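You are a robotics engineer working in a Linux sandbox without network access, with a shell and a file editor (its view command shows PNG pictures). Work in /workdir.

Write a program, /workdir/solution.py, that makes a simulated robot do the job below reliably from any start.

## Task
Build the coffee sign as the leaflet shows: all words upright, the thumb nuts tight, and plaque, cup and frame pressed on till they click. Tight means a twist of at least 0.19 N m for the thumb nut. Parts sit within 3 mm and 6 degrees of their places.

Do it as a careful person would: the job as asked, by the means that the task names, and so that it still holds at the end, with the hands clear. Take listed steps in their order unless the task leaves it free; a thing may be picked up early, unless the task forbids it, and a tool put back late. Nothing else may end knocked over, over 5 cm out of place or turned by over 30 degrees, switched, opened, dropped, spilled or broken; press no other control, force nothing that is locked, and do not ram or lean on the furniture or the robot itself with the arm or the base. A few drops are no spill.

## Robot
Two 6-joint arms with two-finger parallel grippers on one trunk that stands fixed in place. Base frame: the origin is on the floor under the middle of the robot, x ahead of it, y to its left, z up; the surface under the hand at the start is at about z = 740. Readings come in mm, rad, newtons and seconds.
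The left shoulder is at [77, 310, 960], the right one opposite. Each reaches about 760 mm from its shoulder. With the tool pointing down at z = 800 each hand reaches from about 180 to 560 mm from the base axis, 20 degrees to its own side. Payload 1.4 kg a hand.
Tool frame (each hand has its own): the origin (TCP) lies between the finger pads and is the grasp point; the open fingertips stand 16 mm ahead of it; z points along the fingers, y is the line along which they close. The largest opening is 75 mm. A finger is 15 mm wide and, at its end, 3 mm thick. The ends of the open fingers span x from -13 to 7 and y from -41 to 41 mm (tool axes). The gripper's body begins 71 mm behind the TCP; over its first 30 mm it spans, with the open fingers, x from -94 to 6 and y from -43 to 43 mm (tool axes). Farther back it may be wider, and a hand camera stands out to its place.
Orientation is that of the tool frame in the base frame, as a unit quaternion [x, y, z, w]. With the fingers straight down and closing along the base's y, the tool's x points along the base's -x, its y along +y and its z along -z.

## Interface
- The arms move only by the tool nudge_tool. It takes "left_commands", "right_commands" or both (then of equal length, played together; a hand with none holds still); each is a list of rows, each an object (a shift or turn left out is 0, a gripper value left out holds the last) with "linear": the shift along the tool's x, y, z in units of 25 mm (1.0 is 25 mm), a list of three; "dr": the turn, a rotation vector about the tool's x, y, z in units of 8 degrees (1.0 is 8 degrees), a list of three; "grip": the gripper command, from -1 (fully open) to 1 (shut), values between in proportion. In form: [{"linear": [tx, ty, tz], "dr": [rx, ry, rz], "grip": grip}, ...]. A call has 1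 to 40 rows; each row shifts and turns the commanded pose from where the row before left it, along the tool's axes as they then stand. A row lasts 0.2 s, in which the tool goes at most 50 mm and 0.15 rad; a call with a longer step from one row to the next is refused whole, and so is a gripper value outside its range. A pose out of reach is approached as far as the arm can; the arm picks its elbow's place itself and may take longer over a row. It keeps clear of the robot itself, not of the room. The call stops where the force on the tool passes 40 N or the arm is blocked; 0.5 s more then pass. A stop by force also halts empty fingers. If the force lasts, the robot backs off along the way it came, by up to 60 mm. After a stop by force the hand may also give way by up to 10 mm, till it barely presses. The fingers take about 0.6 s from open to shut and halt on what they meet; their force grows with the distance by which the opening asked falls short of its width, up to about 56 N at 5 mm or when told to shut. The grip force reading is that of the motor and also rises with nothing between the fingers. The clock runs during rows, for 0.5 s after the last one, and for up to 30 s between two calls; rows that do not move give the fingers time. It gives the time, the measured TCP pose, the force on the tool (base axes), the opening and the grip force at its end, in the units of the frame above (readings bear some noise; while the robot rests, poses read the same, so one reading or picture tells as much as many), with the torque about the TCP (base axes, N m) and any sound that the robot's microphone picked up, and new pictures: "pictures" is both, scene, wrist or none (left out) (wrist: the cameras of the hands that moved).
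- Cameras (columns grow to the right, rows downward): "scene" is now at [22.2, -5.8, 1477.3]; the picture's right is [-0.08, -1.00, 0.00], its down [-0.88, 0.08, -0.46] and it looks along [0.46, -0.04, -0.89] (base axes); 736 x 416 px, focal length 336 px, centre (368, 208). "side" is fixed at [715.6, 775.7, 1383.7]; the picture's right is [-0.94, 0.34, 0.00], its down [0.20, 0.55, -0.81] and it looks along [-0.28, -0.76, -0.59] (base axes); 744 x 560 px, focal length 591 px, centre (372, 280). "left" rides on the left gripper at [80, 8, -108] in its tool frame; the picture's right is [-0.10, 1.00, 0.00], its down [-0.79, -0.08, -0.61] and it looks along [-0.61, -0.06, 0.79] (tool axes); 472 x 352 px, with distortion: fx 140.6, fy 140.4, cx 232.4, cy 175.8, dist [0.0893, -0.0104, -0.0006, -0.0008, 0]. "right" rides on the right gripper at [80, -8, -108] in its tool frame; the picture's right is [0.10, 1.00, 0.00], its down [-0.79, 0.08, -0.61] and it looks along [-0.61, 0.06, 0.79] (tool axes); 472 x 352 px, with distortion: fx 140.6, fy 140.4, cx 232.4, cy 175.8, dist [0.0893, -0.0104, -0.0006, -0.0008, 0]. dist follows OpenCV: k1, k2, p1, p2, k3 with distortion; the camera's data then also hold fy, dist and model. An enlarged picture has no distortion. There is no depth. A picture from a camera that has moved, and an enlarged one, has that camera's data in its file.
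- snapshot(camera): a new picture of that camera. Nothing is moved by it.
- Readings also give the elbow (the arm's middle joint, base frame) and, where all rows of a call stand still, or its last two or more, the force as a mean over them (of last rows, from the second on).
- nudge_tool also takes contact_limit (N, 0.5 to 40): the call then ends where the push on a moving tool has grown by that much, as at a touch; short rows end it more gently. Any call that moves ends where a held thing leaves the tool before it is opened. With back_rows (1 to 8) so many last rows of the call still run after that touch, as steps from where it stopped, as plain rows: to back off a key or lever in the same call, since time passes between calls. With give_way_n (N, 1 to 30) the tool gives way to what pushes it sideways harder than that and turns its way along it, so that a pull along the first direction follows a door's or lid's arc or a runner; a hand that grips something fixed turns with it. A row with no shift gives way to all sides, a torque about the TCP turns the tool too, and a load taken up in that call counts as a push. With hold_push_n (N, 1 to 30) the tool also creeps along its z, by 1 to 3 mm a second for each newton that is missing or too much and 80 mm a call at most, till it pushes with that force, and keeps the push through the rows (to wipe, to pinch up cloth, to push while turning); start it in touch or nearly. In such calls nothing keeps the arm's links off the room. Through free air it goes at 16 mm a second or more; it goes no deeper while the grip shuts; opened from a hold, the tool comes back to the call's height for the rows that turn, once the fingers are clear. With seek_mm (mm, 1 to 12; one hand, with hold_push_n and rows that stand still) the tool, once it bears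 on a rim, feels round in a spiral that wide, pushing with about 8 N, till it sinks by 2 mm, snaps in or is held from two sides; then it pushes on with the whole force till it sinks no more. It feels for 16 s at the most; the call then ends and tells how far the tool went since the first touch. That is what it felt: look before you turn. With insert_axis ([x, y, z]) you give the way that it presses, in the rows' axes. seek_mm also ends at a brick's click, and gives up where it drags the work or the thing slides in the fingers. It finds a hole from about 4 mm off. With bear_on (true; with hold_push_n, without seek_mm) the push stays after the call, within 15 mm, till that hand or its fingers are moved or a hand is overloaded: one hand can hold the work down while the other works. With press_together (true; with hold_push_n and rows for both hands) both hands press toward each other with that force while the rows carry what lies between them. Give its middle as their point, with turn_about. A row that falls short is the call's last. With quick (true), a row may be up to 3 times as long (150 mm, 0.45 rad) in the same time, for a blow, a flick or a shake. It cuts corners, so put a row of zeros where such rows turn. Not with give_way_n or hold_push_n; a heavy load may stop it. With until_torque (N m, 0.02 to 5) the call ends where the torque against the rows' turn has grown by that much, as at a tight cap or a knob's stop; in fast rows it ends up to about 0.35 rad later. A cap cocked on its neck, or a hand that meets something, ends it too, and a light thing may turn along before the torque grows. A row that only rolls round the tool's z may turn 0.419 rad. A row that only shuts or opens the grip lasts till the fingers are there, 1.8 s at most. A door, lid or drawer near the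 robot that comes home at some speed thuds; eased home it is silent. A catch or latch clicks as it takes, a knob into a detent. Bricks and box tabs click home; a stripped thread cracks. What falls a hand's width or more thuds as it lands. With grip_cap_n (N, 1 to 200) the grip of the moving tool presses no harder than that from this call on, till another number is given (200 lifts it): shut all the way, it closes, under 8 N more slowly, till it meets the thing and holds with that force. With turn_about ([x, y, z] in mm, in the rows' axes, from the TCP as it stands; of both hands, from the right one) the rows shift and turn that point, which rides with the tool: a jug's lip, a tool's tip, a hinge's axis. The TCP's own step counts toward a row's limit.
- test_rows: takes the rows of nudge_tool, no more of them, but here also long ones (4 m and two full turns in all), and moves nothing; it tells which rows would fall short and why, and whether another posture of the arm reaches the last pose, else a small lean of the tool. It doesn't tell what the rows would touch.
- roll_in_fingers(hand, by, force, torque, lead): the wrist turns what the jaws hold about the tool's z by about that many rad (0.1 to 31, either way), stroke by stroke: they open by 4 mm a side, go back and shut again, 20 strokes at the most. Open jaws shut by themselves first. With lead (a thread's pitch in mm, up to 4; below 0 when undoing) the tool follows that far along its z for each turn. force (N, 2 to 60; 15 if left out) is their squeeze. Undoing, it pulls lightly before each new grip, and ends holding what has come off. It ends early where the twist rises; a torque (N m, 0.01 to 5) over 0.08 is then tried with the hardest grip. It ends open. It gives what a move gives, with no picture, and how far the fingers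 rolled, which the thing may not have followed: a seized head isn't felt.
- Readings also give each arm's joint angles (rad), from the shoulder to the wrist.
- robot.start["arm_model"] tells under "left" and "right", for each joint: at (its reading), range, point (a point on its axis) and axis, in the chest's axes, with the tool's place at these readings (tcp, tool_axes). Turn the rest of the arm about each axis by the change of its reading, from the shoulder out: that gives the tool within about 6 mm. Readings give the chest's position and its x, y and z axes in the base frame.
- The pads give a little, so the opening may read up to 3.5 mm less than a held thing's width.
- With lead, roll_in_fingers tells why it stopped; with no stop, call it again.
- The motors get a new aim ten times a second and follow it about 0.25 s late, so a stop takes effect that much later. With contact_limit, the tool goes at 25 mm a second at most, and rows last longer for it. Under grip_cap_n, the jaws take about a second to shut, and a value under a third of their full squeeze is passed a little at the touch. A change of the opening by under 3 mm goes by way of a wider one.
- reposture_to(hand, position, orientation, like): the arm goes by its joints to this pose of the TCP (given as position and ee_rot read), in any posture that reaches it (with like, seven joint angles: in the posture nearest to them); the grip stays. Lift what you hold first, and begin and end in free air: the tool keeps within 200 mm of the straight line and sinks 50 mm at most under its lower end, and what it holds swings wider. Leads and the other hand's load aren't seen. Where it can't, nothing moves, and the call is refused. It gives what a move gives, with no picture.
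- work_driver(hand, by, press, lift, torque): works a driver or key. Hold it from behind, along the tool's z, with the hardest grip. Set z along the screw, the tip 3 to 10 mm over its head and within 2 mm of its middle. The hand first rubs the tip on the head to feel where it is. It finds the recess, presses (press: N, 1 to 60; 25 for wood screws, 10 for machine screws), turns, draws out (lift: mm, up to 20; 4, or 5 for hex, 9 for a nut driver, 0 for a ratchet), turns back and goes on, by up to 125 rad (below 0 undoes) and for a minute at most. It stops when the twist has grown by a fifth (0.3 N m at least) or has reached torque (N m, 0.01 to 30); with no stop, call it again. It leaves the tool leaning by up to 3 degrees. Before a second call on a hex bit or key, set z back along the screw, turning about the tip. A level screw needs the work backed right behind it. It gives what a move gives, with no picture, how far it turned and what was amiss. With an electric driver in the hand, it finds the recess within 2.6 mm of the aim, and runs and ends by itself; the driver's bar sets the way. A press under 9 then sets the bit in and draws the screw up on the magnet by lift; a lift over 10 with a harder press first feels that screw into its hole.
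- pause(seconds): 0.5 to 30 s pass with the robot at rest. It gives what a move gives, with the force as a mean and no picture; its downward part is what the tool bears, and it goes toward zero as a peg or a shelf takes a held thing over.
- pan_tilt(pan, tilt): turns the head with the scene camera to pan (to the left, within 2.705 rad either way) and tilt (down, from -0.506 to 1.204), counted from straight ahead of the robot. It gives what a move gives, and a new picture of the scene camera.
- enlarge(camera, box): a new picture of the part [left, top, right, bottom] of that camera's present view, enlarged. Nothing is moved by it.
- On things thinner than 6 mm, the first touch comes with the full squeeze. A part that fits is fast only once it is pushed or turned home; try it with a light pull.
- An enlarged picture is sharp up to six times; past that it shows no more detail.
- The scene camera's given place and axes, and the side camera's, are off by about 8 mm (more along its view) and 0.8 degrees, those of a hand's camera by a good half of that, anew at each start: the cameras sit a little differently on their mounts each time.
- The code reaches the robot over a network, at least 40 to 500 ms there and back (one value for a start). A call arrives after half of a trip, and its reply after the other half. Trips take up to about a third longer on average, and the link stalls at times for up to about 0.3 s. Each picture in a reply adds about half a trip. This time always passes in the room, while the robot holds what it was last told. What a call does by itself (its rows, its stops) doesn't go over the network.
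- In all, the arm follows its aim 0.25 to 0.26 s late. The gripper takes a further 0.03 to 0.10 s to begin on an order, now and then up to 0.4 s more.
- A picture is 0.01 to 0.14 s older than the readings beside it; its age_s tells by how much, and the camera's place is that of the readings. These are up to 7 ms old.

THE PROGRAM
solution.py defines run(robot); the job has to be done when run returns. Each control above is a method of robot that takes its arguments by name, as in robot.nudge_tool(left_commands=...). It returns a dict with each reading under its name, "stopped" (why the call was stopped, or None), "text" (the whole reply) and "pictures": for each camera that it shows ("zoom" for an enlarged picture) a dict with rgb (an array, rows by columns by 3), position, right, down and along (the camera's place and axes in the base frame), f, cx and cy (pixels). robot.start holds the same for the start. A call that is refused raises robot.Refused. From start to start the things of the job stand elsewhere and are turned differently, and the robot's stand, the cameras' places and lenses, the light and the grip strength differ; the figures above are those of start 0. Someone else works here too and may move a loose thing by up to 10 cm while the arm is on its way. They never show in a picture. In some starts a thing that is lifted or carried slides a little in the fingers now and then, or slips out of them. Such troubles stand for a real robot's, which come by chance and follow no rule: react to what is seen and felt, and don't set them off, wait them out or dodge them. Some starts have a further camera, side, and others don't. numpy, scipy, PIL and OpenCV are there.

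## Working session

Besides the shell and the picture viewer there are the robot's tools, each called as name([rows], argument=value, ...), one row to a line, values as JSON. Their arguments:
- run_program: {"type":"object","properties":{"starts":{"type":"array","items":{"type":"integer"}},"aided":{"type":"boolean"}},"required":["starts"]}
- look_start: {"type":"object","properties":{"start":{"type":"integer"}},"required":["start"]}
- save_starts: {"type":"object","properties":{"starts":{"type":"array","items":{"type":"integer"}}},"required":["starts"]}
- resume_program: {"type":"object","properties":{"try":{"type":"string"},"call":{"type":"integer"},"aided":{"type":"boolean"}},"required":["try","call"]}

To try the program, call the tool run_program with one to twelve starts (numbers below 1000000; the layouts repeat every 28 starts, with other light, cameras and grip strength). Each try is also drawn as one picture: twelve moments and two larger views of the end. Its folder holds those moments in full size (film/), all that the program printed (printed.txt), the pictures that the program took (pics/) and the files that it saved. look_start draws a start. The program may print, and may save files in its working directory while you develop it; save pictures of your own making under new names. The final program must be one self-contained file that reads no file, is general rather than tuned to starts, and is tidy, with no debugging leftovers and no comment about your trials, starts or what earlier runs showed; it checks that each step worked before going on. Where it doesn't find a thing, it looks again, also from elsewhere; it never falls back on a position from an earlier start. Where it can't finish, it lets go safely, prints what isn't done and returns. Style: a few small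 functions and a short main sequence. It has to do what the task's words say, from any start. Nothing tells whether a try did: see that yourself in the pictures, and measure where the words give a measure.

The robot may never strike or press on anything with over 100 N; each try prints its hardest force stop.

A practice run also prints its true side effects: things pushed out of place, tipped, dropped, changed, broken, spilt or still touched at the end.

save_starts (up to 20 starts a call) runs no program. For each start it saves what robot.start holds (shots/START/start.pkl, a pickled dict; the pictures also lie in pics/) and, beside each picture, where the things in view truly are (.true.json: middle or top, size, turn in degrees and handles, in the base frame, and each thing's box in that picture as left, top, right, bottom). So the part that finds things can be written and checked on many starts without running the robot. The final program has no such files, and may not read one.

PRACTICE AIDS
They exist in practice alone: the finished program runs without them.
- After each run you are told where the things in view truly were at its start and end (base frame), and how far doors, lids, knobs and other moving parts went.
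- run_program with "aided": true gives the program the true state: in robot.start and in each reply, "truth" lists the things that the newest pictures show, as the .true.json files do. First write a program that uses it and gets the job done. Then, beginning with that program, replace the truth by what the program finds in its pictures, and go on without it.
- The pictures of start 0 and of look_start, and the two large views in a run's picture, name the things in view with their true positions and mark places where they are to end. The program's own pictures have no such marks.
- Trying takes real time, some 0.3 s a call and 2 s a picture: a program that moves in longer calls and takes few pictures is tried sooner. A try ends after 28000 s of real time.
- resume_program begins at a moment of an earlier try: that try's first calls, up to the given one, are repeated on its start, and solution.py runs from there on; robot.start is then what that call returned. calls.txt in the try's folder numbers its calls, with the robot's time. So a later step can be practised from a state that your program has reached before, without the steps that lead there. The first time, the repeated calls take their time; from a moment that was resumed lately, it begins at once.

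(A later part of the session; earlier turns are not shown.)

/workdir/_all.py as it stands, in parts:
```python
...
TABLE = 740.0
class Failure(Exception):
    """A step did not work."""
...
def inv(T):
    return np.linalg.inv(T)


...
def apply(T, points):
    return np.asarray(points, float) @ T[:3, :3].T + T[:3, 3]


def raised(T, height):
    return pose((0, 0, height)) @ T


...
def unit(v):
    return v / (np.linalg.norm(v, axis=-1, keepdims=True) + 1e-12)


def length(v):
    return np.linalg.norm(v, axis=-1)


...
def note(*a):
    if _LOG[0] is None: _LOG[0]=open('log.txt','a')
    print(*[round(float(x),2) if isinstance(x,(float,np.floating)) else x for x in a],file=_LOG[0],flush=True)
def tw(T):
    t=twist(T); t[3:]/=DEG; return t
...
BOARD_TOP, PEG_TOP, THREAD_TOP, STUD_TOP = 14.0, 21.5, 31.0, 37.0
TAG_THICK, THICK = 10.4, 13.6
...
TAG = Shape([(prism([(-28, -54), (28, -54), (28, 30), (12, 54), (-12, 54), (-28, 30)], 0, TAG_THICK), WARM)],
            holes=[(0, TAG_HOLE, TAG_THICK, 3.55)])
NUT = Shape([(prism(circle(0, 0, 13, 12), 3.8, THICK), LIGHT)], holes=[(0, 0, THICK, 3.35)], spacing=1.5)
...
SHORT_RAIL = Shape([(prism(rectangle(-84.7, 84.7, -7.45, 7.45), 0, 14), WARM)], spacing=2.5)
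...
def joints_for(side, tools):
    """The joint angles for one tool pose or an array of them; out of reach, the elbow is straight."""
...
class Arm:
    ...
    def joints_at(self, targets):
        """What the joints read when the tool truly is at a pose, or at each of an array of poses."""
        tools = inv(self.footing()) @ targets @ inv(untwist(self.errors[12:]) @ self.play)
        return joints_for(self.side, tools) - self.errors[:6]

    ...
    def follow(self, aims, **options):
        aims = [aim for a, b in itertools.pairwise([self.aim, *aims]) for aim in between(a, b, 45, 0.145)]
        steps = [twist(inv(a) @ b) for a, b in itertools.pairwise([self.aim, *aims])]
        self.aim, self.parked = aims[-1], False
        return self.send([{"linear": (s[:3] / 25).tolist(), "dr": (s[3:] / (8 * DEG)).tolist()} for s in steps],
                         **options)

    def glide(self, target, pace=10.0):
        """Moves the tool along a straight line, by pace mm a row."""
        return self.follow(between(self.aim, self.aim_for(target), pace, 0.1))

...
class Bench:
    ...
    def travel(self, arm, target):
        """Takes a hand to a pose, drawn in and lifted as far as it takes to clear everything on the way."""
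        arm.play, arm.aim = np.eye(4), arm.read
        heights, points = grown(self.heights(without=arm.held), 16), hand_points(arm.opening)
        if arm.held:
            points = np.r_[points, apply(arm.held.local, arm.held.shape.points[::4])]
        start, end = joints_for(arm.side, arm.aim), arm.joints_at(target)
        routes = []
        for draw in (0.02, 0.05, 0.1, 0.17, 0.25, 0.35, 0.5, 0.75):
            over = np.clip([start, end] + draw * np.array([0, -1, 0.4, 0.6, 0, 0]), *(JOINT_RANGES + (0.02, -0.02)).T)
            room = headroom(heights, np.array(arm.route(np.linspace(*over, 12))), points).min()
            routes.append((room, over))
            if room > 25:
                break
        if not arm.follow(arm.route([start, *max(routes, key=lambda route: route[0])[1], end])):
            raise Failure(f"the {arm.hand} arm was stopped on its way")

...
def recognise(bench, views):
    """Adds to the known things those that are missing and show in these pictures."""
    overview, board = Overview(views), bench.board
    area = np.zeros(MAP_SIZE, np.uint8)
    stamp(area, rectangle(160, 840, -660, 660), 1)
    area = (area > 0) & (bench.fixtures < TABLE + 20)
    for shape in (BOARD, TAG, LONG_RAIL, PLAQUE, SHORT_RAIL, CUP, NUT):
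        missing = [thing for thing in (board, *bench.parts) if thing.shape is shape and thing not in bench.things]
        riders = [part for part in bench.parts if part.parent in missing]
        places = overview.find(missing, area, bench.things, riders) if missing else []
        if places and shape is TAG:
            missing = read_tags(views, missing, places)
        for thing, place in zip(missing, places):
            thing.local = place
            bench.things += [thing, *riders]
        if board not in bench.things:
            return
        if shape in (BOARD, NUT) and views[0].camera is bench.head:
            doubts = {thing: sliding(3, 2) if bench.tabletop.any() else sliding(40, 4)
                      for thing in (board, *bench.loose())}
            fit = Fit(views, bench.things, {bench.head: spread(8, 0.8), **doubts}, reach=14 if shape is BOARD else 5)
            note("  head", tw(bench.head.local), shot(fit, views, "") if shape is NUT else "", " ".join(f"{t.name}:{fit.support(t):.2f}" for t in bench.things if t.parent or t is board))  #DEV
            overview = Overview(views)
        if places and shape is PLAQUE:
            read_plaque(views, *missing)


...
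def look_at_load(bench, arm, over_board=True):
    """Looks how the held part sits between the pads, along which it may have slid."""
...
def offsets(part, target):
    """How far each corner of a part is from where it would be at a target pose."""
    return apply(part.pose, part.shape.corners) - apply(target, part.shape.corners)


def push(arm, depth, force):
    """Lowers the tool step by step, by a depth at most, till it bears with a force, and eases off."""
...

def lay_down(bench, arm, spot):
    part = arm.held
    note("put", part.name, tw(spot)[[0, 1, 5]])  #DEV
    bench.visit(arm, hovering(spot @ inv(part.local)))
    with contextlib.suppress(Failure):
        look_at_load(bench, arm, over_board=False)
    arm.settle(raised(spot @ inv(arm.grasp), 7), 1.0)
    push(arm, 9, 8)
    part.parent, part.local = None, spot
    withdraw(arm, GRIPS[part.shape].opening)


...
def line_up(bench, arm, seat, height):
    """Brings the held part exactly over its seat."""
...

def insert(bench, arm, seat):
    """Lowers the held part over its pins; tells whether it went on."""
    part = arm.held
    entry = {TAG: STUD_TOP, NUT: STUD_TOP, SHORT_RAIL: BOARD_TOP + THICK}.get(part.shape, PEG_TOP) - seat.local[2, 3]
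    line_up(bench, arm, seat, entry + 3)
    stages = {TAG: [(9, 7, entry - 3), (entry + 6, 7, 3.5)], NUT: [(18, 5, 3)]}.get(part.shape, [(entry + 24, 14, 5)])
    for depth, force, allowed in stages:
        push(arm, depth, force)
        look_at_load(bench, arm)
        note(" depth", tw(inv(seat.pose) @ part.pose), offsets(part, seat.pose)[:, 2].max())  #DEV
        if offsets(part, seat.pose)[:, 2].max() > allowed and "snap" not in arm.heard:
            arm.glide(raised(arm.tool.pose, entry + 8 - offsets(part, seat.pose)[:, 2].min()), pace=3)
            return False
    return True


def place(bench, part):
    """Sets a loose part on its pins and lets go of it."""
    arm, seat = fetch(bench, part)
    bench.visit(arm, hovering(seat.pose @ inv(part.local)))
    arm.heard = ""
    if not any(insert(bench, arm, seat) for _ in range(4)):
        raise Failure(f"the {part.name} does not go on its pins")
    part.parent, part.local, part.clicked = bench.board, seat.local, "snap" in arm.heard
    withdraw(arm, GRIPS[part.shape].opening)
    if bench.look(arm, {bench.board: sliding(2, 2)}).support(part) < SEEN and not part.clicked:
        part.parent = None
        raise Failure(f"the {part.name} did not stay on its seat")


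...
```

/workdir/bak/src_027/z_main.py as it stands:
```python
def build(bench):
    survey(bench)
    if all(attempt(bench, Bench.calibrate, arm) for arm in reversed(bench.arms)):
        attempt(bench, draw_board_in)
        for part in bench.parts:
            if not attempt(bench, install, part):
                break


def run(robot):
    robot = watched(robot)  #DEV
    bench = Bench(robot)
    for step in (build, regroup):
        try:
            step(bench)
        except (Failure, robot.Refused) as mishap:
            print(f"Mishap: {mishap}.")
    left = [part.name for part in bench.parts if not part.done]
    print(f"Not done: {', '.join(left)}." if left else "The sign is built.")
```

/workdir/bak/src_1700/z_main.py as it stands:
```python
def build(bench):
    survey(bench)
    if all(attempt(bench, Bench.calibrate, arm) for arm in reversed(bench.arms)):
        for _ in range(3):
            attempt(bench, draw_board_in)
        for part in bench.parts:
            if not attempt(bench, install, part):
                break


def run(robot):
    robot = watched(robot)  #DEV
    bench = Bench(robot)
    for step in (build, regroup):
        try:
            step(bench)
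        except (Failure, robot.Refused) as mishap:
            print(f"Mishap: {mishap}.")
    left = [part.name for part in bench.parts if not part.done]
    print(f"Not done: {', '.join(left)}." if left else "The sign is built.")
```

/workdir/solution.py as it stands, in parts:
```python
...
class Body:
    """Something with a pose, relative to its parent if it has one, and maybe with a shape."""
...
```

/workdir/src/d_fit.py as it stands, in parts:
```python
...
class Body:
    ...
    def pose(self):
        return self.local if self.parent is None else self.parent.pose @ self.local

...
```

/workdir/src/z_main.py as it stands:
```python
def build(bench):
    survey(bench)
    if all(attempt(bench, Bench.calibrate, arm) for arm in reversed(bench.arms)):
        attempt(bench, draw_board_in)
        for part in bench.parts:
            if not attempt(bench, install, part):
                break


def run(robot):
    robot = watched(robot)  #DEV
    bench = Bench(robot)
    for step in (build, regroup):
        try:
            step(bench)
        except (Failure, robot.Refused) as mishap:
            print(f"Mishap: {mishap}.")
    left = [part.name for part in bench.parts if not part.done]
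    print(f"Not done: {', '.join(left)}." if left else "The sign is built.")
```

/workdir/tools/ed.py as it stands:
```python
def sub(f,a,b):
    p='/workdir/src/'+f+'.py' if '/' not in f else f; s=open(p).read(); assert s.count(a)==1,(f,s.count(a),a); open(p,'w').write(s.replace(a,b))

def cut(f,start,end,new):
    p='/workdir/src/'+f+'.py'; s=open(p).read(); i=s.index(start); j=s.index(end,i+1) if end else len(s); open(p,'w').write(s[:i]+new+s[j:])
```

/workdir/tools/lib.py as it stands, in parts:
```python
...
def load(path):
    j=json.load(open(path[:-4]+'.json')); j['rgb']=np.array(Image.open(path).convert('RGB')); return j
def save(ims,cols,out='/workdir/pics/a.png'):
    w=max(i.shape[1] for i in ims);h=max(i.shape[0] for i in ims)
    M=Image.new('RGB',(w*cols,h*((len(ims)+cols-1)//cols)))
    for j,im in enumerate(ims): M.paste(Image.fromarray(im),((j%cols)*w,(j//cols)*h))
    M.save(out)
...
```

```bash
cd /workdir && python3 - <<'E'
exec(open('tools/ed.py').read())
sub('l_survey','''        missing = [thing for thing in (board, *bench.parts) if thing.shape is shape and thing not in bench.things]
''','''        missing = [thing for thing in (board, *bench.parts)
                   if thing.shape is shape and thing.parent is None and thing not in bench.things]
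''')
sub('k_bench','''        start, end = joints_for(arm.side, arm.aim), arm.joints_at(target)
''','''        if apply(target, points)[:, 2].min() < TABLE + 15:
            raise Failure(f"the {arm.hand} hand or its load would meet the table")
        start, end = joints_for(arm.side, arm.aim), arm.joints_at(target)
''')
sub('p_act','''def lay_down(''','''def slide(arm, way):
    """Eases the tool sideways, bearing down a little, till it has gone this way or sinks."""
    start, step = arm.read, np.r_[unit(way), -0.15]
    for count in range(1, 16):
        arm.follow([pose(step) @ arm.aim])
        gone = (arm.read - start)[:3, 3]
        note("   slid", gone, arm.force)  #DEV
        if gone[:2] @ unit(way) > length(way) or gone[2] < -1.5:
            break
    arm.follow([pose((*(-0.5 * count * step[:2]), 0)) @ arm.aim])


def lay_down(''')
cut('r_build','def insert(','def place(','''def way_in(part, seat):
    """Which way, and how far, a part that rests on its pins has to slide; a short rail slips off a long one downhill."""
    miss = offsets(part, seat)
    way = -np.average(miss[:, :2], axis=0, weights=np.exp(miss[:, 2] / 2))
    if part.shape is SHORT_RAIL and np.ptp(miss[:, 2]) > 4:
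        way = way / 2 + unit(part.pose[:2, 2])
    return way + 0.4 * unit(way)


def lower(bench, arm, seat, depth, force, allowed):
    """Pushes the held part down to an allowed height over its seat, sliding it where it sticks; tells if it got there."""
    part = arm.held
    for retry in range(3):
        if retry:
            slide(arm, way_in(part, seat.pose))
        push(arm, depth, force)
        look_at_load(bench, arm)
        note(" depth", tw(inv(seat.pose) @ part.pose), offsets(part, seat.pose)[:, 2].max())  #DEV
        if offsets(part, seat.pose)[:, 2].max() < allowed or "snap" in arm.heard:
            return True
    return False


def insert(bench, arm, seat):
    """Lines the held part up and lowers it over its pins; tells whether it went on, and else lifts it off."""
    part = arm.held
    entry = {TAG: STUD_TOP, NUT: STUD_TOP, SHORT_RAIL: BOARD_TOP + THICK}.get(part.shape, PEG_TOP) - seat.local[2, 3]
    line_up(bench, arm, seat, entry + 3)
    stages = {TAG: [(9, 7, entry - 3), (entry + 6, 7, 3.5)], NUT: [(18, 5, 3)]}.get(part.shape, [(entry + 24, 14, 5)])
    if all(lower(bench, arm, seat, *stage) for stage in stages):
        return True
    arm.glide(raised(arm.tool.pose, entry + 8 - offsets(part, seat.pose)[:, 2].min()), pace=3)
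    return False


''')
E
grep -n -e "nudge" runs/027_start56/calls.txt | sed -n 1,2p | cut -c1-200; tools/lg 027_start56 look | awk '/fetch FF nut/{c++} c==1' | head -14 | cut -c1-140; sed -n '428,470p' runs/027_start56/calls.txt | cut -c1-90
```

```text
1:1 4.2 s nudge_tool
2:2 8.5 s nudge_tool
fetch FF nut 3.1 0.21 12.39
 stopover 8.76
reach FF nut left [721.14 341.37 13.04] [-6.69 1.79] -44.0
 gripped 23.7 [-6. -0.2 1.2]
 in hand [2.08 0.46 -3.89 0.17 -0.71 0.16]
 in hand [1.02 0.17 -1.39 -0.01 0.19 0.06]
 miss [-3.06 2.35 1.03 0.26 0.01 0.27]
 in hand [0.94 0.09 -1.24 -0.06 0.07 0.16]
 miss [-0.27 -0.13 0.92 0.28 -0.2 -0.13]
 pushed 12.0 1.2 [-4. 5.6 8.8] [-0.51 -1.04 -5.4 ]
 in hand [0.52 0.05 -0.67 0.01 -0.04 0.18]
 depth [1.64 0.1 6.08 -0.06 -1.06 -0.15] 6.32
 in hand [0.57 0.06 -0.73 0.02 -0.05 0.15]
 in hand [0.97 0.09 -1.27 -0.04 -0.05 0.12]
428 1014.1 s nudge_tool
429 1015.5 s nudge_tool
430 1015.9 s enlarge
431 1019.2 s nudge_tool
432 1022.3 s nudge_tool
433 1024.4 s nudge_tool
434 1025.7 s nudge_tool
435 1027.6 s nudge_tool
436 1032.2 s nudge_tool
437 1032.6 s enlarge
438 1033.2 s enlarge
439 1033.8 s enlarge
440 1037.7 s nudge_tool
441 1040.9 s nudge_tool
442 1041.3 s enlarge
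443 1041.8 s enlarge
444 1042.4 s enlarge
445 1046.3 s nudge_tool
446 1049.4 s nudge_tool
447 1052.5 s nudge_tool
448 1055.6 s nudge_tool
449 1058.8 s nudge_tool
450 1061.9 s nudge_tool
451 1065.1 s nudge_tool
452 1065.5 s enlarge
453 1066.1 s enlarge
454 1066.6 s enlarge
455 1068.9 s nudge_tool
456 1070.4 s nudge_tool
457 1071.9 s nudge_tool
458 1073.4 s nudge_tool
459 1074.7 s nudge_tool
460 1075.1 s enlarge
461 1075.7 s enlarge
462 1076.3 s enlarge
463 1078.8 s nudge_tool
464 1079.2 s enlarge
465 1079.8 s enlarge
466 1080.4 s enlarge
467 1084.3 s nudge_tool
468 1087.4 s nudge_tool
469 1090.5 s nudge_tool
470 1093.6 s nudge_tool
```

```bash
cd /workdir && cat tools/build.py && cat > exp/m13.py <<'E'
_line_up=line_up; _seen=set(); _rnd=np.random.default_rng()
def line_up(bench, arm, seat, height):
    part=arm.held
    if part.name in ("cup","left rail") and part.name+"f" not in _seen and _rnd.random()<.4:
        _seen.add(part.name+"f"); raise Failure("test")
    if part.name not in _seen:
        _seen.add(part.name); _seen.add(part.name+"f"); a=_rnd.uniform(0,6.28); r={NUT:1.8,TAG:2.0,SHORT_RAIL:1.5}.get(part.shape,2.4)
        bias=(r*np.cos(a),r*np.sin(a),0) if part.shape is not SHORT_RAIL else (r*np.sign(np.cos(a)),.5*np.sin(a),0)
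        note("bias",np.array(bias)); seat=Body(seat.local@pose(bias),parent=seat.parent)
    _line_up(bench,arm,seat,height)
E
python3 tools/build.py src/z_main.py exp/m13.py && tail -15 solution.py | head -5 && python3 -m py_compile solution.py
```

```text
import glob,sys
# usage: build.py [--final] [main files]
args=[a for a in sys.argv[1:] if a!='--final']; final='--final' in sys.argv
files=sorted(glob.glob('/workdir/src/[a-y]_*.py'))
if not final: files.insert(1,'/workdir/tools/dev.py')
src=''.join(open(f).read() for f in files+(args or ['/workdir/src/z_main.py']))
if final: src=''.join(l for l in src.splitlines(True) if '#DEV' not in l)
compile(src,'solution.py','exec'); open('/workdir/solution.py','w').write(src); print(len(src.splitlines()),'lines')
1578 lines
            step(bench)
        except (Failure, robot.Refused) as mishap:
            print(f"Mishap: {mishap}.")
    left = [part.name for part in bench.parts if not part.done]
    print(f"Not done: {', '.join(left)}." if left else "The sign is built.")
```

run_program(starts=[90,91,93,98,99,102,105,106])

```text
start 90: the program ran to its end; ended at 2722 s after 1394 calls; force stops 0; side effects: none; picture: runs/028_start90/film.png
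truly, at the start (base frame, mm): sign board middle [506.0, 35.0, 758.0], turned -90.0 degrees; letter tag middle [532.0, 227.0, 745.0], turned -85.0 degrees; letter tag middle [421.0, 441.0, 745.0], turned -93.0 degrees; letter tag middle [311.0, 337.0, 745.0], turned -175.0 degrees; long frame rail middle [459.0, -156.0, 747.0], turned -1.0 degrees; short frame rail middle [549.0, -279.0, 747.0], turned -90.0 degrees; long frame rail middle [482.0, -226.0, 747.0], turned 0.0 degrees; short frame rail middle [438.0, -379.0, 747.0], turned -66.0 degrees; word plaque middle [358.0, -59.0, 747.0], turned 79.0 degrees; cup ornament middle [416.0, 280.0, 747.0], turned 27.0 degrees; thumb nut middle [289.0, 147.0, 747.0], turned -73.0 degrees; thumb nut middle [547.0, 305.0, 747.0], turned 156.0 degrees; thumb nut middle [532.0, 362.0, 747.0], turned -41.0 degrees
truly, at the end (base frame, mm): sign board middle [445.0, 25.0, 758.0], turned -105.0 degrees; letter tag middle [484.0, 94.0, 759.0], turned -105.0 degrees; letter tag middle [463.0, 20.0, 759.0], turned -106.0 degrees; letter tag middle [442.0, -55.0, 759.0], turned -105.0 degrees; long frame rail middle [356.0, 49.0, 761.0], turned 75.0 degrees; short frame rail middle [480.0, 152.0, 761.0], turned 75.0 degrees; long frame rail middle [534.0, 0.0, 761.0], turned 75.0 degrees; short frame rail middle [410.0, -103.0, 761.0], turned -106.0 degrees; word plaque middle [394.0, 72.0, 761.0], turned -106.0 degrees; cup ornament middle [364.0, -37.0, 761.0], turned -106.0 degrees; thumb nut middle [479.0, -66.0, 772.0], turned -133.0 degrees; thumb nut middle [500.0, 9.0, 772.0], turned 14.0 degrees; thumb nut middle [521.0, 85.0, 772.0], turned -73.0 degrees; partition wall middle [381.0, -493.0, 783.0], turned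 -90.0 degrees; porch railing middle [381.0, -607.0, 767.0], turned -90.0 degrees; end wall middle [436.0, -493.0, 787.0], turned -90.0 degrees
The sign is built.

start 91: the program ran to its end; ended at 3297 s after 1474 calls; force stops 0; side effects: none; picture: runs/028_start91/film.png
truly, at the start (base frame, mm): sign board middle [500.0, -37.0, 758.0], turned -91.0 degrees; letter tag middle [556.0, 177.0, 745.0], turned -94.0 degrees; letter tag middle [556.0, 366.0, 745.0], turned -86.0 degrees; letter tag middle [552.0, 265.0, 745.0], turned -94.0 degrees; long frame rail middle [484.0, -231.0, 747.0], turned 4.0 degrees; short frame rail middle [294.0, -127.0, 747.0], turned -13.0 degrees; long frame rail middle [484.0, -330.0, 747.0], turned -21.0 degrees; short frame rail middle [556.0, -460.0, 747.0], turned 85.0 degrees; word plaque middle [336.0, 45.0, 747.0], turned 100.0 degrees; cup ornament middle [259.0, 41.0, 747.0], turned -178.0 degrees; thumb nut middle [418.0, 358.0, 747.0], turned 159.0 degrees; thumb nut middle [302.0, 225.0, 747.0], turned -23.0 degrees; thumb nut middle [421.0, 141.0, 747.0], turned -23.0 degrees
truly, at the end (base frame, mm): sign board middle [441.0, -36.0, 758.0], turned -88.0 degrees; letter tag middle [458.0, 42.0, 759.0], turned -88.0 degrees; letter tag middle [460.0, -36.0, 759.0], turned -88.0 degrees; letter tag middle [463.0, -113.0, 759.0], turned -88.0 degrees; long frame rail middle [534.0, -33.0, 761.0], turned 92.0 degrees; short frame rail middle [437.0, 96.0, 761.0], turned 92.0 degrees; long frame rail middle [349.0, -39.0, 761.0], turned 92.0 degrees; short frame rail middle [446.0, -169.0, 761.0], turned 92.0 degrees; word plaque middle [378.0, -6.0, 761.0], turned -88.0 degrees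; cup ornament middle [382.0, -119.0, 761.0], turned -89.0 degrees; thumb nut middle [498.0, -34.0, 772.0], turned 69.0 degrees; thumb nut middle [496.0, 44.0, 772.0], turned 157.0 degrees; thumb nut middle [501.0, -112.0, 772.0], turned 64.0 degrees; partition wall middle [381.0, -543.0, 783.0], turned -90.0 degrees; porch railing middle [381.0, -657.0, 767.0], turned -90.0 degrees; end wall middle [436.0, -543.0, 787.0], turned -90.0 degrees
Mishap: test.
Mishap: the plaque is not where it should be.
Mishap: test.
The sign is built.

start 93: the program ran to its end; ended at 2434 s after 1360 calls; force stops 0; side effects: none; picture: runs/028_start93/film.png
truly, at the start (base frame, mm): sign board middle [578.0, -49.0, 758.0], turned -87.0 degrees; letter tag middle [499.0, 182.0, 745.0], turned 95.0 degrees; letter tag middle [520.0, 370.0, 745.0], turned -8.0 degrees; letter tag middle [558.0, 260.0, 745.0], turned -89.0 degrees; long frame rail middle [491.0, -224.0, 747.0], turned -2.0 degrees; short frame rail middle [409.0, -380.0, 747.0], turned 94.0 degrees; long frame rail middle [481.0, -290.0, 747.0], turned -4.0 degrees; short frame rail middle [685.0, -381.0, 747.0], turned -76.0 degrees; word plaque middle [367.0, -29.0, 747.0], turned -99.0 degrees; cup ornament middle [410.0, -151.0, 747.0], turned -90.0 degrees; thumb nut middle [392.0, 189.0, 747.0], turned -173.0 degrees; thumb nut middle [598.0, 345.0, 747.0], turned -134.0 degrees; thumb nut middle [625.0, 198.0, 747.0], turned -160.0 degrees
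truly, at the end (base frame, mm): sign board middle [435.0, -51.0, 758.0], turned -88.0 degrees; letter tag middle [451.0, 28.0, 759.0], turned -89.0 degrees; letter tag middle [454.0, -50.0, 759.0], turned -88.0 degrees; letter tag middle [457.0, -128.0, 759.0], turned -88.0 degrees; long frame rail middle [343.0, -54.0, 761.0], turned 92.0 degrees; short frame rail middle [440.0, -183.0, 761.0], turned 92.0 degrees; long frame rail middle [528.0, -48.0, 761.0], turned 92.0 degrees; short frame rail middle [431.0, 82.0, 761.0], turned -88.0 degrees; word plaque middle [372.0, -21.0, 761.0], turned -88.0 degrees; cup ornament middle [376.0, -134.0, 761.0], turned -88.0 degrees; thumb nut middle [495.0, -127.0, 772.0], turned 64.0 degrees; thumb nut middle [490.0, 29.0, 772.0], turned 123.0 degrees; thumb nut middle [492.0, -49.0, 772.0], turned 110.0 degrees; partition wall middle [431.0, -543.0, 783.0], turned -90.0 degrees; porch railing middle [431.0, -657.0, 767.0], turned -90.0 degrees; end wall middle [486.0, -543.0, 787.0], turned -90.0 degrees
Mishap: test.
The sign is built.

start 98: the program ran to its end; ended at 3284 s after 1565 calls; force stops 0; side effects: none; picture: runs/028_start98/film.png
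truly, at the start (base frame, mm): sign board middle [536.0, 42.0, 758.0], turned -103.0 degrees; letter tag middle [429.0, 409.0, 745.0], turned -144.0 degrees; letter tag middle [614.0, 437.0, 745.0], turned -96.0 degrees; letter tag middle [569.0, 299.0, 745.0], turned -94.0 degrees; long frame rail middle [551.0, -179.0, 747.0], turned 1.0 degrees; short frame rail middle [640.0, -317.0, 747.0], turned -97.0 degrees; long frame rail middle [578.0, -229.0, 747.0], turned -2.0 degrees; short frame rail middle [437.0, -331.0, 747.0], turned 60.0 degrees; word plaque middle [361.0, 65.0, 747.0], turned 75.0 degrees; cup ornament middle [351.0, -117.0, 747.0], turned 148.0 degrees; thumb nut middle [663.0, 359.0, 747.0], turned 102.0 degrees; thumb nut middle [435.0, 275.0, 747.0], turned -33.0 degrees; thumb nut middle [361.0, 223.0, 747.0], turned 139.0 degrees; partition wall middle [431.0, -493.0, 783.0], turned -90.0 degrees
truly, at the end (base frame, mm): sign board middle [454.0, 36.0, 758.0], turned -113.0 degrees; letter tag middle [502.0, 101.0, 759.0], turned -113.0 degrees; letter tag middle [471.0, 29.0, 759.0], turned -113.0 degrees; letter tag middle [440.0, -43.0, 759.0], turned -113.0 degrees; long frame rail middle [539.0, 0.0, 761.0], turned 67.0 degrees; short frame rail middle [506.0, 158.0, 761.0], turned 66.0 degrees; long frame rail middle [369.0, 73.0, 761.0], turned 67.0 degrees; short frame rail middle [402.0, -86.0, 761.0], turned 66.0 degrees; word plaque middle [410.0, 90.0, 761.0], turned -114.0 degrees; cup ornament middle [365.0, -14.0, 761.0], turned -114.0 degrees; thumb nut middle [476.0, -58.0, 772.0], turned 13.0 degrees; thumb nut middle [537.0, 85.0, 772.0], turned -111.0 degrees; thumb nut middle [506.0, 14.0, 772.0], turned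 -82.0 degrees; partition wall middle [431.0, -493.0, 783.0], turned -90.0 degrees; porch railing middle [431.0, -607.0, 767.0], turned -90.0 degrees; end wall middle [486.0, -493.0, 787.0], turned -90.0 degrees
The sign is built.

start 99: the program ran to its end; ended at 2686 s after 1282 calls; force stops 0; side effects: none; picture: runs/028_start99/film.png
truly, at the start (base frame, mm): sign board middle [585.0, -137.0, 758.0], turned -77.0 degrees; letter tag middle [567.0, 78.0, 745.0], turned -86.0 degrees; letter tag middle [534.0, 276.0, 745.0], turned -75.0 degrees; letter tag middle [581.0, 168.0, 745.0], turned -91.0 degrees; long frame rail middle [556.0, -338.0, 747.0], turned -2.0 degrees; short frame rail middle [613.0, -429.0, 747.0], turned -82.0 degrees; long frame rail middle [561.0, -377.0, 747.0], turned -1.0 degrees; short frame rail middle [542.0, -534.0, 747.0], turned 63.0 degrees; word plaque middle [391.0, -49.0, 747.0], turned -94.0 degrees; cup ornament middle [426.0, -439.0, 747.0], turned -49.0 degrees; thumb nut middle [648.0, 295.0, 747.0], turned -102.0 degrees; thumb nut middle [471.0, 63.0, 747.0], turned -50.0 degrees; thumb nut middle [487.0, 177.0, 747.0], turned -38.0 degrees; partition wall middle [481.0, -643.0, 783.0], turned -90.0 degrees; end wall middle [536.0, -643.0, 787.0], turned -90.0 degrees; porch railing middle [481.0, -757.0, 767.0], turned -90.0 degrees
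truly, at the end (base frame, mm): sign board middle [436.0, -140.0, 758.0], turned -80.0 degrees; letter tag middle [441.0, -61.0, 759.0], turned -80.0 degrees; letter tag middle [456.0, -137.0, 759.0], turned -80.0 degrees; letter tag middle [468.0, -213.0, 759.0], turned -80.0 degrees; long frame rail middle [527.0, -124.0, 761.0], turned 100.0 degrees; short frame rail middle [459.0, -271.0, 761.0], turned -80.0 degrees; long frame rail middle [345.0, -156.0, 761.0], turned 100.0 degrees; short frame rail middle [413.0, -10.0, 761.0], turned 100.0 degrees; word plaque middle [370.0, -120.0, 761.0], turned -80.0 degrees; cup ornament middle [389.0, -231.0, 761.0], turned -81.0 degrees; thumb nut middle [492.0, -130.0, 772.0], turned -167.0 degrees; thumb nut middle [506.0, -207.0, 772.0], turned -165.0 degrees; thumb nut middle [479.0, -54.0, 772.0], turned -133.0 degrees; partition wall middle [481.0, -643.0, 783.0], turned -90.0 degrees
Mishap: test.
The sign is built.

start 102: the program ran to its end; ended at 2972 s after 1175 calls; force stops 0; side effects: none; picture: runs/028_start102/film.png
truly, at the start (base frame, mm): sign board middle [547.0, -78.0, 758.0], turned -94.0 degrees; letter tag middle [596.0, 122.0, 745.0], turned -83.0 degrees; letter tag middle [395.0, 322.0, 745.0], turned -118.0 degrees; letter tag middle [612.0, 206.0, 745.0], turned -92.0 degrees; long frame rail middle [515.0, -281.0, 747.0], turned 5.0 degrees; short frame rail middle [492.0, -380.0, 747.0], turned -94.0 degrees; long frame rail middle [464.0, -328.0, 747.0], turned -2.0 degrees; short frame rail middle [610.0, -472.0, 747.0], turned 123.0 degrees; word plaque middle [375.0, 9.0, 747.0], turned 58.0 degrees; cup ornament middle [346.0, -223.0, 747.0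], turned 19.0 degrees; thumb nut middle [347.0, 223.0, 747.0], turned -155.0 degrees; thumb nut middle [427.0, 118.0, 747.0], turned 144.0 degrees; thumb nut middle [359.0, 169.0, 747.0], turned -110.0 degrees; partition wall middle [431.0, -593.0, 783.0], turned -90.0 degrees; end wall middle [486.0, -593.0, 787.0], turned -90.0 degrees
truly, at the end (base frame, mm): sign board middle [443.0, -70.0, 758.0], turned -92.0 degrees; letter tag middle [465.0, 7.0, 759.0], turned -92.0 degrees; letter tag middle [463.0, -71.0, 759.0], turned -93.0 degrees; letter tag middle [459.0, -149.0, 759.0], turned -92.0 degrees; long frame rail middle [515.0, -281.0, 747.0], turned 5.0 degrees; short frame rail middle [492.0, -380.0, 747.0], turned -94.0 degrees; long frame rail middle [464.0, -328.0, 747.0], turned -2.0 degrees; short frame rail middle [610.0, -472.0, 747.0], turned 123.0 degrees; word plaque middle [465.0, 146.0, 747.0], turned -45.0 degrees; cup ornament middle [535.0, -449.0, 747.0], turned -114.0 degrees; thumb nut middle [500.0, -72.0, 772.0], turned 31.0 degrees; thumb nut middle [427.0, 118.0, 747.0], turned 144.0 degrees; thumb nut middle [502.0, 6.0, 772.0], turned -29.0 degrees; partition wall middle [431.0, -593.0, 783.0], turned -90.0 degrees; end wall middle [486.0, -593.0, 787.0], turned -90.0 degrees; porch railing middle [431.0, -707.0, 767.0], turned -90.0 degrees
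Mishap: the FF nut slipped out of the fingers.
Mishap: the fingers missed the FF nut.
Mishap: the FF nut does not run down its stud.
Mishap: the FF nut does not run down its stud.
Mishap: the fingers missed the FF nut.
Not done: FF nut, EE nut, cup, plaque, upper rail, lower rail, left rail, right rail.

start 105: the program ran to its end; ended at 3159 s after 1455 calls; force stops 0; side effects: none; picture: runs/028_start105/film.png
truly, at the start (base frame, mm): sign board middle [530.0, 4.0, 758.0], turned -93.0 degrees; letter tag middle [571.0, 214.0, 745.0], turned -99.0 degrees; letter tag middle [522.0, 330.0, 745.0], turned 134.0 degrees; letter tag middle [385.0, 407.0, 745.0], turned 49.0 degrees; long frame rail middle [507.0, -183.0, 747.0], turned -4.0 degrees; short frame rail middle [363.0, -291.0, 747.0], turned -77.0 degrees; long frame rail middle [469.0, -234.0, 747.0], turned 0.0 degrees; short frame rail middle [527.0, -391.0, 747.0], turned -85.0 degrees; word plaque middle [329.0, 13.0, 747.0], turned 99.0 degrees; cup ornament middle [288.0, -152.0, 747.0], turned 178.0 degrees; thumb nut middle [376.0, 284.0, 747.0], turned 99.0 degrees; thumb nut middle [409.0, 195.0, 747.0], turned -124.0 degrees; thumb nut middle [304.0, 296.0, 747.0], turned 65.0 degrees
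truly, at the end (base frame, mm): sign board middle [437.0, 11.0, 758.0], turned -96.0 degrees; letter tag middle [463.0, 86.0, 759.0], turned -96.0 degrees; letter tag middle [455.0, 9.0, 759.0], turned -96.0 degrees; letter tag middle [448.0, -69.0, 759.0], turned -96.0 degrees; long frame rail middle [345.0, 20.0, 761.0], turned 84.0 degrees; short frame rail middle [424.0, -121.0, 761.0], turned -96.0 degrees; long frame rail middle [529.0, 1.0, 761.0], turned 84.0 degrees; short frame rail middle [450.0, 142.0, 761.0], turned -96.0 degrees; word plaque middle [378.0, 49.0, 761.0], turned -96.0 degrees; cup ornament middle [367.0, -64.0, 761.0], turned -96.0 degrees; thumb nut middle [486.0, -73.0, 772.0], turned -3.0 degrees; thumb nut middle [493.0, 5.0, 772.0], turned -5.0 degrees; thumb nut middle [501.0, 83.0, 772.0], turned 32.0 degrees; partition wall middle [381.0, -493.0, 783.0], turned -90.0 degrees; porch railing middle [381.0, -607.0, 767.0], turned -90.0 degrees; end wall middle [436.0, -493.0, 787.0], turned -90.0 degrees
Mishap: the FF tag is not where it should be.
Mishap: test.
Mishap: test.
The sign is built.

start 106: the program ran to its end; ended at 3759 s after 1779 calls; force stops 1, the hardest at 40 N; side effects: none; picture: runs/028_start106/film.png
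truly, at the start (base frame, mm): sign board middle [552.0, 11.0, 758.0], turned -86.0 degrees; letter tag middle [430.0, 257.0, 745.0], turned 98.0 degrees; letter tag middle [559.0, 416.0, 745.0], turned -76.0 degrees; letter tag middle [615.0, 234.0, 745.0], turned 115.0 degrees; long frame rail middle [518.0, -169.0, 747.0], turned 2.0 degrees; short frame rail middle [472.0, -318.0, 747.0], turned -95.0 degrees; long frame rail middle [538.0, -221.0, 747.0], turned 0.0 degrees; short frame rail middle [631.0, -394.0, 747.0], turned -90.0 degrees; word plaque middle [370.0, 107.0, 747.0], turned -79.0 degrees; cup ornament middle [356.0, -3.0, 747.0], turned 132.0 degrees; thumb nut middle [673.0, 476.0, 747.0], turned -90.0 degrees; thumb nut middle [375.0, 359.0, 747.0], turned 136.0 degrees; thumb nut middle [525.0, 228.0, 747.0], turned -97.0 degrees; partition wall middle [431.0, -493.0, 783.0], turned -90.0 degrees; end wall middle [486.0, -493.0, 787.0], turned -90.0 degrees
truly, at the end (base frame, mm): sign board middle [458.0, 1.0, 758.0], turned -87.0 degrees; letter tag middle [473.0, 79.0, 759.0], turned -87.0 degrees; letter tag middle [477.0, 2.0, 759.0], turned -87.0 degrees; letter tag middle [481.0, -76.0, 759.0], turned -87.0 degrees; long frame rail middle [366.0, -4.0, 761.0], turned 93.0 degrees; short frame rail middle [466.0, -131.0, 761.0], turned -87.0 degrees; long frame rail middle [551.0, 6.0, 761.0], turned 93.0 degrees; short frame rail middle [451.0, 133.0, 761.0], turned -87.0 degrees; word plaque middle [395.0, 29.0, 761.0], turned -87.0 degrees; cup ornament middle [401.0, -83.0, 761.0], turned -88.0 degrees; thumb nut middle [520.0, -74.0, 772.0], turned 146.0 degrees; thumb nut middle [515.0, 4.0, 772.0], turned 139.0 degrees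; thumb nut middle [511.0, 82.0, 772.0], turned 15.0 degrees; partition wall middle [431.0, -493.0, 783.0], turned -90.0 degrees; porch railing middle [431.0, -607.0, 767.0], turned -90.0 degrees; end wall middle [486.0, -493.0, 787.0], turned -90.0 degrees
The sign is built.
```

```bash
cd /workdir; python3 tools/build.py; python3 tools/sum.py '028_*' | sed -e 's/[0-9]*: //g' -e 's/stopped in row//g' -e 's/ hand//g' -e 's/ rail//g' -e 's/ | /|/g' | cut -c1-1300
```

```text
1568 lines
== 028_start102
cup R-10 putplaque L0 putboard R0|CO tag L-20??m?m?m?m d23.6 d14.3 d1.8|FF tag L-20mm?m? d23.8 d15.0 d1.1|EE tag L-37 put R-37mm?m d17.4 d0.5|CO nut L12mm d6.8 d6.8 d7.1m d6.6 d0.6 TL150/-37?? x15 h25.5 q0.50|FF nut L0 put STOP: 6 (left)the held thing left the t !the FF nut slipped out of the fingers|FF nut L0 put R0mmm d3.8 d4.0 d4.2mm d3.8? d-7.8 TR180/-20 !the fingers missed the FF nut| TR150/-29?????????????????? !the FF nut does not run down its stud| TR210/-10??????????????? !the FF nut does not run down its stud| TR210/-10?????????? !the fingers missed the FF nut|
== 028_start105
cup R0 putplaque L0 putboard R0|CO tag L-10mm d24.5 d27.4 d28.2mm d16.9 d2.2|FF tag L0? !the FF tag is not where it should be|FF tag L-20 put? L-10mmm d23.9 d26.1 d17.7? d2.1|EE tag L0 put L-20mm d21.1 d13.2 d1.2|CO nut L0mm d-0.1 TL210/-10 x11 h25.8 q0.45|FF nut L12?mmm d6.4 d0.2 TL150/-44??? x15 h25.4 q0.50|EE nut L0 put R0mmmm d0.3 TR180/-20? x13 h25.6 q0.48|cup R0 !test| putcup R0mmm d7.8 d8.3* d1.1 L0|plaque L-10m d7.1* d0.5 L0 L0|upper R-20m* d0.2 R-10 L-20|lower R-20mmm* d-0.6 L0 L0|left R-10 put L0 !test| putleft L0m d13.7* d1.0 L0 L0|right R0mm d14.1* d0.3 R0 R0|
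== 028_start106
cup R0 putplaque L0 putboard R0|CO tag L0 put L0mmmmm d23.4 d12.0 d0.6|FF tag L-10mm d24.0 d26.4 d21.2mmm d18.2 d1.4|EE tag L-29 put L-20m?m?m?m?m d24.1 d15.3 d2.5|CO nut L0mm? d4.9 d0.8 TL180/-20 x13 h25.9 q0.41|FF nut L12?mmmmm d6.9 d6.8 d7.2mmm d0.7 TR120/-37?????? x19 h25.1 q0.43|EE nut L-44?mmmm d6.6 d6.8 d7.0m d6.0 d0.5 TR210/-10?? x11 h25.4 q0.50|cup R0mmmmm d8.0 d8.7 d2.5 R0*|plaque L-20mm d7.4 d7.4 d7.4?mm* d0.6 L0 L0|upper R-44mm d7.9 d7.8* d4.1 STOP: 1 (right)the force on the tool pa R-20 L12|lower R-10m d7.2* d0.1 R0 L0|left R-37mmm d-0.1 L0* L0|right R0mmmmm d14.5* d0.6 R0 R0|
== 028_start90
plaque L0 putboard L0|CO tag L-10mm d24.2? d25.7 d19.1? d2.2|FF tag L-10mm d23.7 d24.0? d16.1 d2.2|EE tag L-20mm d23.7 d13.6 d0.8|CO nut L0mm d0.3 TL180/-10 x13 h26.0 q0.43|FF nut L-20mmm d6.4 d0.6 TL120/-20???? x19 h25.4 q0.52|EE nut R-10mm d5.8 d0.5 TR180/-20? x13 h25.3 q0.52|cup L0??m?m?m?m?m* d0.8 L0|plaque L12mmm d7.3* d0.9 L0 L0|upper R-29mmmm d7.9 d8.2* d1.2 R-20 L-20|lower R-10m d7.7* d0.2 L0 L0|left R-20? put?? L0???mm d15.4* d2.2 L0? L0|right R0mm? d14.3* d0.7 L0 R0|
== 028_start91
plaque L0 put?board R0|CO tag L-10mm d25.1 d14.9 d5.2 d1.3|FF tag L-20mm d23.9 d15.9 d0.8|EE tag L-10 put R-10mm d23.9 d24.3 d25.3m?mm?mm d16.9 d2.7|CO nut L0?m?m d6.4 d6.2 d0.7 TL150/-20? x15 h26.1 q0.41|FF nut L-20mm d0.5 TR150/-29? x15 h24.9 q0.42|EE nut L0 put R0mm d6.8 d1.0 TR180/-10 x13 h24.9 q0.45|cup R0? !test| putcup R0mm d7.9* d1.1 R0|plaque L-20? !the plaque is not where it should be|plaque L-20mm* d0.6 L0 L0|upper R-29mm d8.3 d7.8* d1.2 R-20 L12|lower R-10 put L0mmm d6.1* d-0.9 L0 R0|left L-10 !test| putleft L0mm d14.3 d14.6 d14.6mm* d0.5 L0 L0?|right R-20?mm? d13.3* d-0.1 R0 R0|
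== 028_start93
cup R0 putplaque R0 putboard R12|CO tag L-10 put? L-10m d23.5 d23.8 d11.5 d1.8|FF tag L-20?mm d17.7 d1.1|EE tag L-37mm d23.2 d13.4 d1.0|CO nut L-20mm d6.4 d6.5 d6.8?mm d0.6 TL150/-37???? x15 h25.5 q0.53|FF nut L-29mmmm d0.4 TR150/-44????????? x15 h24.9 q0.41|EE nut R-29mm d0.1 TR210/-10???????? x11 h24.9 q0.46|cup R0mm* d1.7 R0|plaque R0m d7.9 d8.2 d8.1mm* d0.9 L0 R0|upper R-20mm d7.4 d7.5* d1.0 L-20 R-10|lower R-10mm d6.4* d-0.6 L0 R0|left R-44 put L0 !test| putleft L0mm? d16.3* d2.4 L0 L-10|right R0mm d14.1* d0.3 R0 R0|
== 028_start98
CO nut L0 putplaque L0 putboard L0|CO tag L0?mm? d23.9 d23.8 d11.2 d1.4|FF tag L-20mmm d17.9? d1.1|EE tag L-10mmmmm d23.4 d14.1 d1.4|CO nut L0mm d5.4 d-0.2 TL180/-10? x13 h25.8 q0.46|FF nut L-20mmmm d6.4 d6.6 d6.6m d0.3 TL120/-29 x19 h25.2 q0.50|EE nut L-29mmmm d0.4 TR210/-10? x11 h25.3 q0.43|cup R0?mmmm* d1.0 L0|plaque L0mm d7.3* d0.3 L0 L0|upper R-29mm d7.1* d0.5 R-10 L-29|lower R-20mmmmm d5.9 d6.4 d6.4mm* d-0.3 L0 L0|left R-37 put L-10mmmmm? d15.2* d0.3 L0 L12|right R0mm d14.4* d0.9 R0 L0|
== 028_start99
plaque R0 putboard R0|CO tag L-20mm d23.9 d24.5 d13.7? d1.4|FF tag L-37 put R-20m d23.8 d13.7 d3.8 d2.3|EE tag L-20 put R-37m?mm d23.9 d12.3 d0.5|CO nut L-20mmmmm d6.1 d0.4 TR210/-10???? x11 h25.7 q0.41|FF nut L-29 put R0mmmm d6.5 d0.7 TR210/0 x11 h25.7 q0.46|EE nut R-20mm d6.2 d0.4 TR210/-20 x11 h25.4 q0.42|cup R0??m?m? d7.1? d7.2*? d0.7 R0|plaque R0mm* d-0.3 L0 R0|upper R-10mm d7.5* d0.5 R12 R0|lower R-37mmm d9.6* d0.5 L0 R0|left R-29 !test| putleft R0mm d12.9* d0.7 L0? L0|right R-29mm d13.6* d0.2 R0 R0|
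```

```bash
cd /workdir && tools/lg 028_start102 slid "  head" | awk '/slipped out/{c++} c>=1' | grep -v -e "find [BTLPSC]" | head -90 | cut -c1-150
```

```text
MISHAP the FF nut slipped out of the fingers
 ink [4.7469573, 5.221588]
 find NUT 2 [(0.89, 428.0, 118.0, 21.0), (0.67, 347.0, 195.0, -1.0)]
fetch FF nut 3.0 0.07 8.38
 stopover 3.2
reach FF nut left [347.04 194.95 -1.93] [0.97 0.26] 0.0
 look left #81 [0.09 0.25 -0.11 -0.16 -0.32 0.02] FF nut:0.77
 gripped 23.6 [0. 0.4 2.8]
put FF nut [352. 112. 0.]
 look left #82 [0.23 -0.02 0.02 -0.03 -0.28 0.13] FF nut:0.67
 in hand [0.98 -0.01 0.97 -0.02 1.02 0.01]
 pushed 9.0 0.5 [0.2 0.4 0.2] [1.16 -0.4 -7.32]
 look left #83 [-0.35 0.63 0.69 -0.12 -0.18 -0.07] FF nut:0.77
fetch FF nut 0.0 0.09 0.1
reach FF nut right [352.77 112.09 0.09] [0.71 -0.71] 0.0
 look right #84 [-2.02 0.56 0.55 -0.09 0.13 0.23] FF nut:0.75
 gripped 24.6 [-3.1 -3.3 0.9]
bias [-1.3 1.24 0. ]
 look right #85 [-0.95 1. 0.82 0.53 0.12 0.12] board:0.78 CO nut:0.59 FF nut:0.72
 in hand [-0.67 -0.01 1.18 0.11 0.72 0.45]
 look right #86 [-0.74 0.27 -0.34 0.37 -0.37 -0.24] board:0.78 FF nut:0.73
 in hand [-0.88 0.01 1.48 -0.08 0.55 0.41]
 miss [0.63 -0.43 -0.17 -0.55 -0.38 0.19]
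 look right #87 [0.09 -0.26 -0.32 0.06 0.05 -0.03] board:0.78 FF nut:0.76
 in hand [-0.82 -0.02 1.47 -0.19 0.39 0.47]
 miss [-0.58 1.12 -0.8 -0.09 -0.09 -0.14]
 look right #88 [0.08 -0.32 -0.16 0.08 -0.09 0. ] board:0.79 FF nut:0.75
 in hand [-0.86 0.01 1.54 -0.1 0.39 0.46]
 miss [-0.36 0.36 -0.41 -0.28 -0.04 0.01]
 pushed 9.0 -0.3 [-1.5 -0.5 4.8] [0.17 0.25 -6.25]
 look right #89 [-0.11 -0.11 -0.43 -0.14 0.15 0.04] board:0.81 FF nut:0.76
 in hand [-0.74 -0.01 1.3 -0. 0.57 0.45]
 depth [-2.28 1.37 3.65 -0.11 0.41 -0. ] 3.75
 pushed 9.0 4.3 [2. 3.1 13.8] [0.68 -1.99 -0.7 ]
 look right #90 [0.3 -0.2 -0.35 0.14 0.18 -0.11] board:0.79 FF nut:0.77
 in hand [-0.79 -0.01 1.37 -0.02 0.42 0.45]
 depth [-2.34 1.14 3.69 0.47 1.15 -0.02] 3.97
 pushed 6.0 3.7 [2.5 2.6 12.2] [1.64 -2.69 1.9 ]
 look right #91 [0.62 -0.66 -0.46 0.1 0.15 0.08] board:0.79 FF nut:0.79
 in hand [-0.79 -0.03 1.41 -0.16 0.26 0.49]
 depth [-2.36 1.03 3.86 0.64 1.45 0.02] 4.21
 look right #92 [0.32 0.3 1.49 -0.18 -0.18 0.06] board:0.76 FF nut:0.76
 in hand [-0.82 0. 1.44 0.01 0.36 0.41]
 look right #93 [-1.01 0.09 -0.25 0.04 -0.2 0.03] board:0.78 CO nut:0.59 FF nut:0.76
 in hand [-0.8 0.01 1.47 -0.11 0.27 0.46]
 miss [0.86 -1.01 0.35 -0.25 -0.07 -0.21]
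 look right #94 [0.06 0.07 0.36 0.04 -0.09 -0.05] board:0.78 FF nut:0.76
 in hand [-0.83 0. 1.5 -0.12 0.24 0.45]
 miss [0.08 -0.1 -1.04 -0.34 0.09 -0.15]
 pushed 9.0 0.0 [5.2 3.9 6.3] [0.4 -0.07 -6.33]
 look right #95 [-0.22 0.02 -0.52 -0.03 0.28 -0.14] board:0.79 FF nut:0.77
 in hand [-0.73 -0.02 1.31 -0.09 0.38 0.48]
 depth [-0.47 -0.29 3.69 -0.02 0.62 -0.03] 3.83
 pushed 15.0 0.1 [2.8 2.8 7.6] [0.19 -0.59 -12.13]
 poor [1.51, 1.52]
 look right #96 [0.35 -0.13 -0.14 0.07 0.03 0.02] board:0.77 FF nut:0.79
 in hand [-1.14 -0.03 2.03 -0.06 -0.52 1.94]
 depth [0.14 0.58 -8. -0.71 0.07 -1.63] -7.84
 look right #97 [-0.04 -0.05 1.06 -0.27 0.06 0.01] board:0.77 FF nut:0.53
tighten FF nut right 180.0 -20.0
 look right #98 [0.69 -1.09 -0.28 -0.03 0.5 0.19] board:0.76 FF tag:0.48 FF nut:0.71
 nut 30.92 [442.84 -71.33 -91.73]
 gripped 12.1 [-4.4 -1.6 1.7]
MISHAP the fingers missed the FF nut
 ink [4.7475653, 5.2240534]
 find NUT 1 [(0.88, 429.0, 118.0, 23.0)]
tighten FF nut right 150.0 -29.0
 poor [1.09, 1.38, 1.46]
 look right #100 [0.73 -0.3 0.01 -0.15 0.17 0.1 ] board:0.71 CO tag:0.54 FF nut:0.78
 nut 24.9 [443.78 -71.54 -91.38]
 gripped 23.8 [-2.9 -1.4 1.5]
 turned [0.04 0.04 0.04] [-4.6 -3.1 0.7] []
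 poor [1.44, 1.32, 1.4]
 look right #101 [-0.2 -0.66 -0.28 0.06 0.01 0.09] board:0.70 CO tag:0.50 FF nut:0.73
 nut 24.9 [444.23 -71.98 -91.63]
 gripped 24.3 [-0.5 0.3 0.5]
 turned [0.07 0.01 0. ] [-5.3 -3.6 1.8] []
 poor [1.44, 1.28, 1.44]
 look right #102 [0.25 -0.04 -0.46 -0.01 -0. 0. ] board:0.70 CO tag:0.46 FF nut:0.68
 nut 24.9 [444.25 -72.34 -91.56]
 gripped 24.6 [-3.3 -1.9 1. ]
 turned [0.04 -0.04 0.02] [-5.2 -3.6 3.3] []
 poor [1.39, 1.3, 1.31]
 look right #103 [0.36 0.08 0.3 -0.07 -0.01 0.03] board:0.70 CO tag:0.47 FF nut:0.72
 nut 24.9 [444.8 -72.83 -91.56]
 gripped 24.5 [3.5 1.1 2. ]
 turned [0.04 -0.02 0.04] [-6. -3.1 2.4] []
 poor [1.43, 1.24, 1.44]
 look right #104 [0.46 0.21 0.09 -0.04 -0.08 -0.08] board:0.70 CO tag:0.53 FF nut:0.73
 nut 24.9 [444.72 -72.55 -91.71]
```

```bash
cd /workdir && python3 - <<'E'
import pickle,numpy as np,cv2
from PIL import Image
def v(run,n,k): return np.uint8(np.clip(np.float32(pickle.load(open(f'runs/{run}/dbg/{n:03d}.pkl','rb'))['views'][k][0]),0,255))
ims=[v('028_start102',81,0),v('028_start102',88,1),v('028_start102',96,1),v('028_start102',79,0),v('028_start102',57,1),v('028_start102',98,0)]
ims=[cv2.resize(i[40:240,110:380] if k in(0,3,5) else i,(472,352),interpolation=cv2.INTER_CUBIC) for k,i in enumerate(ims)]
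Image.fromarray(np.vstack([np.hstack(ims[:3]),np.hstack(ims[3:])])).save('/tmp/m.png')
E
```

```text
(no output)
```

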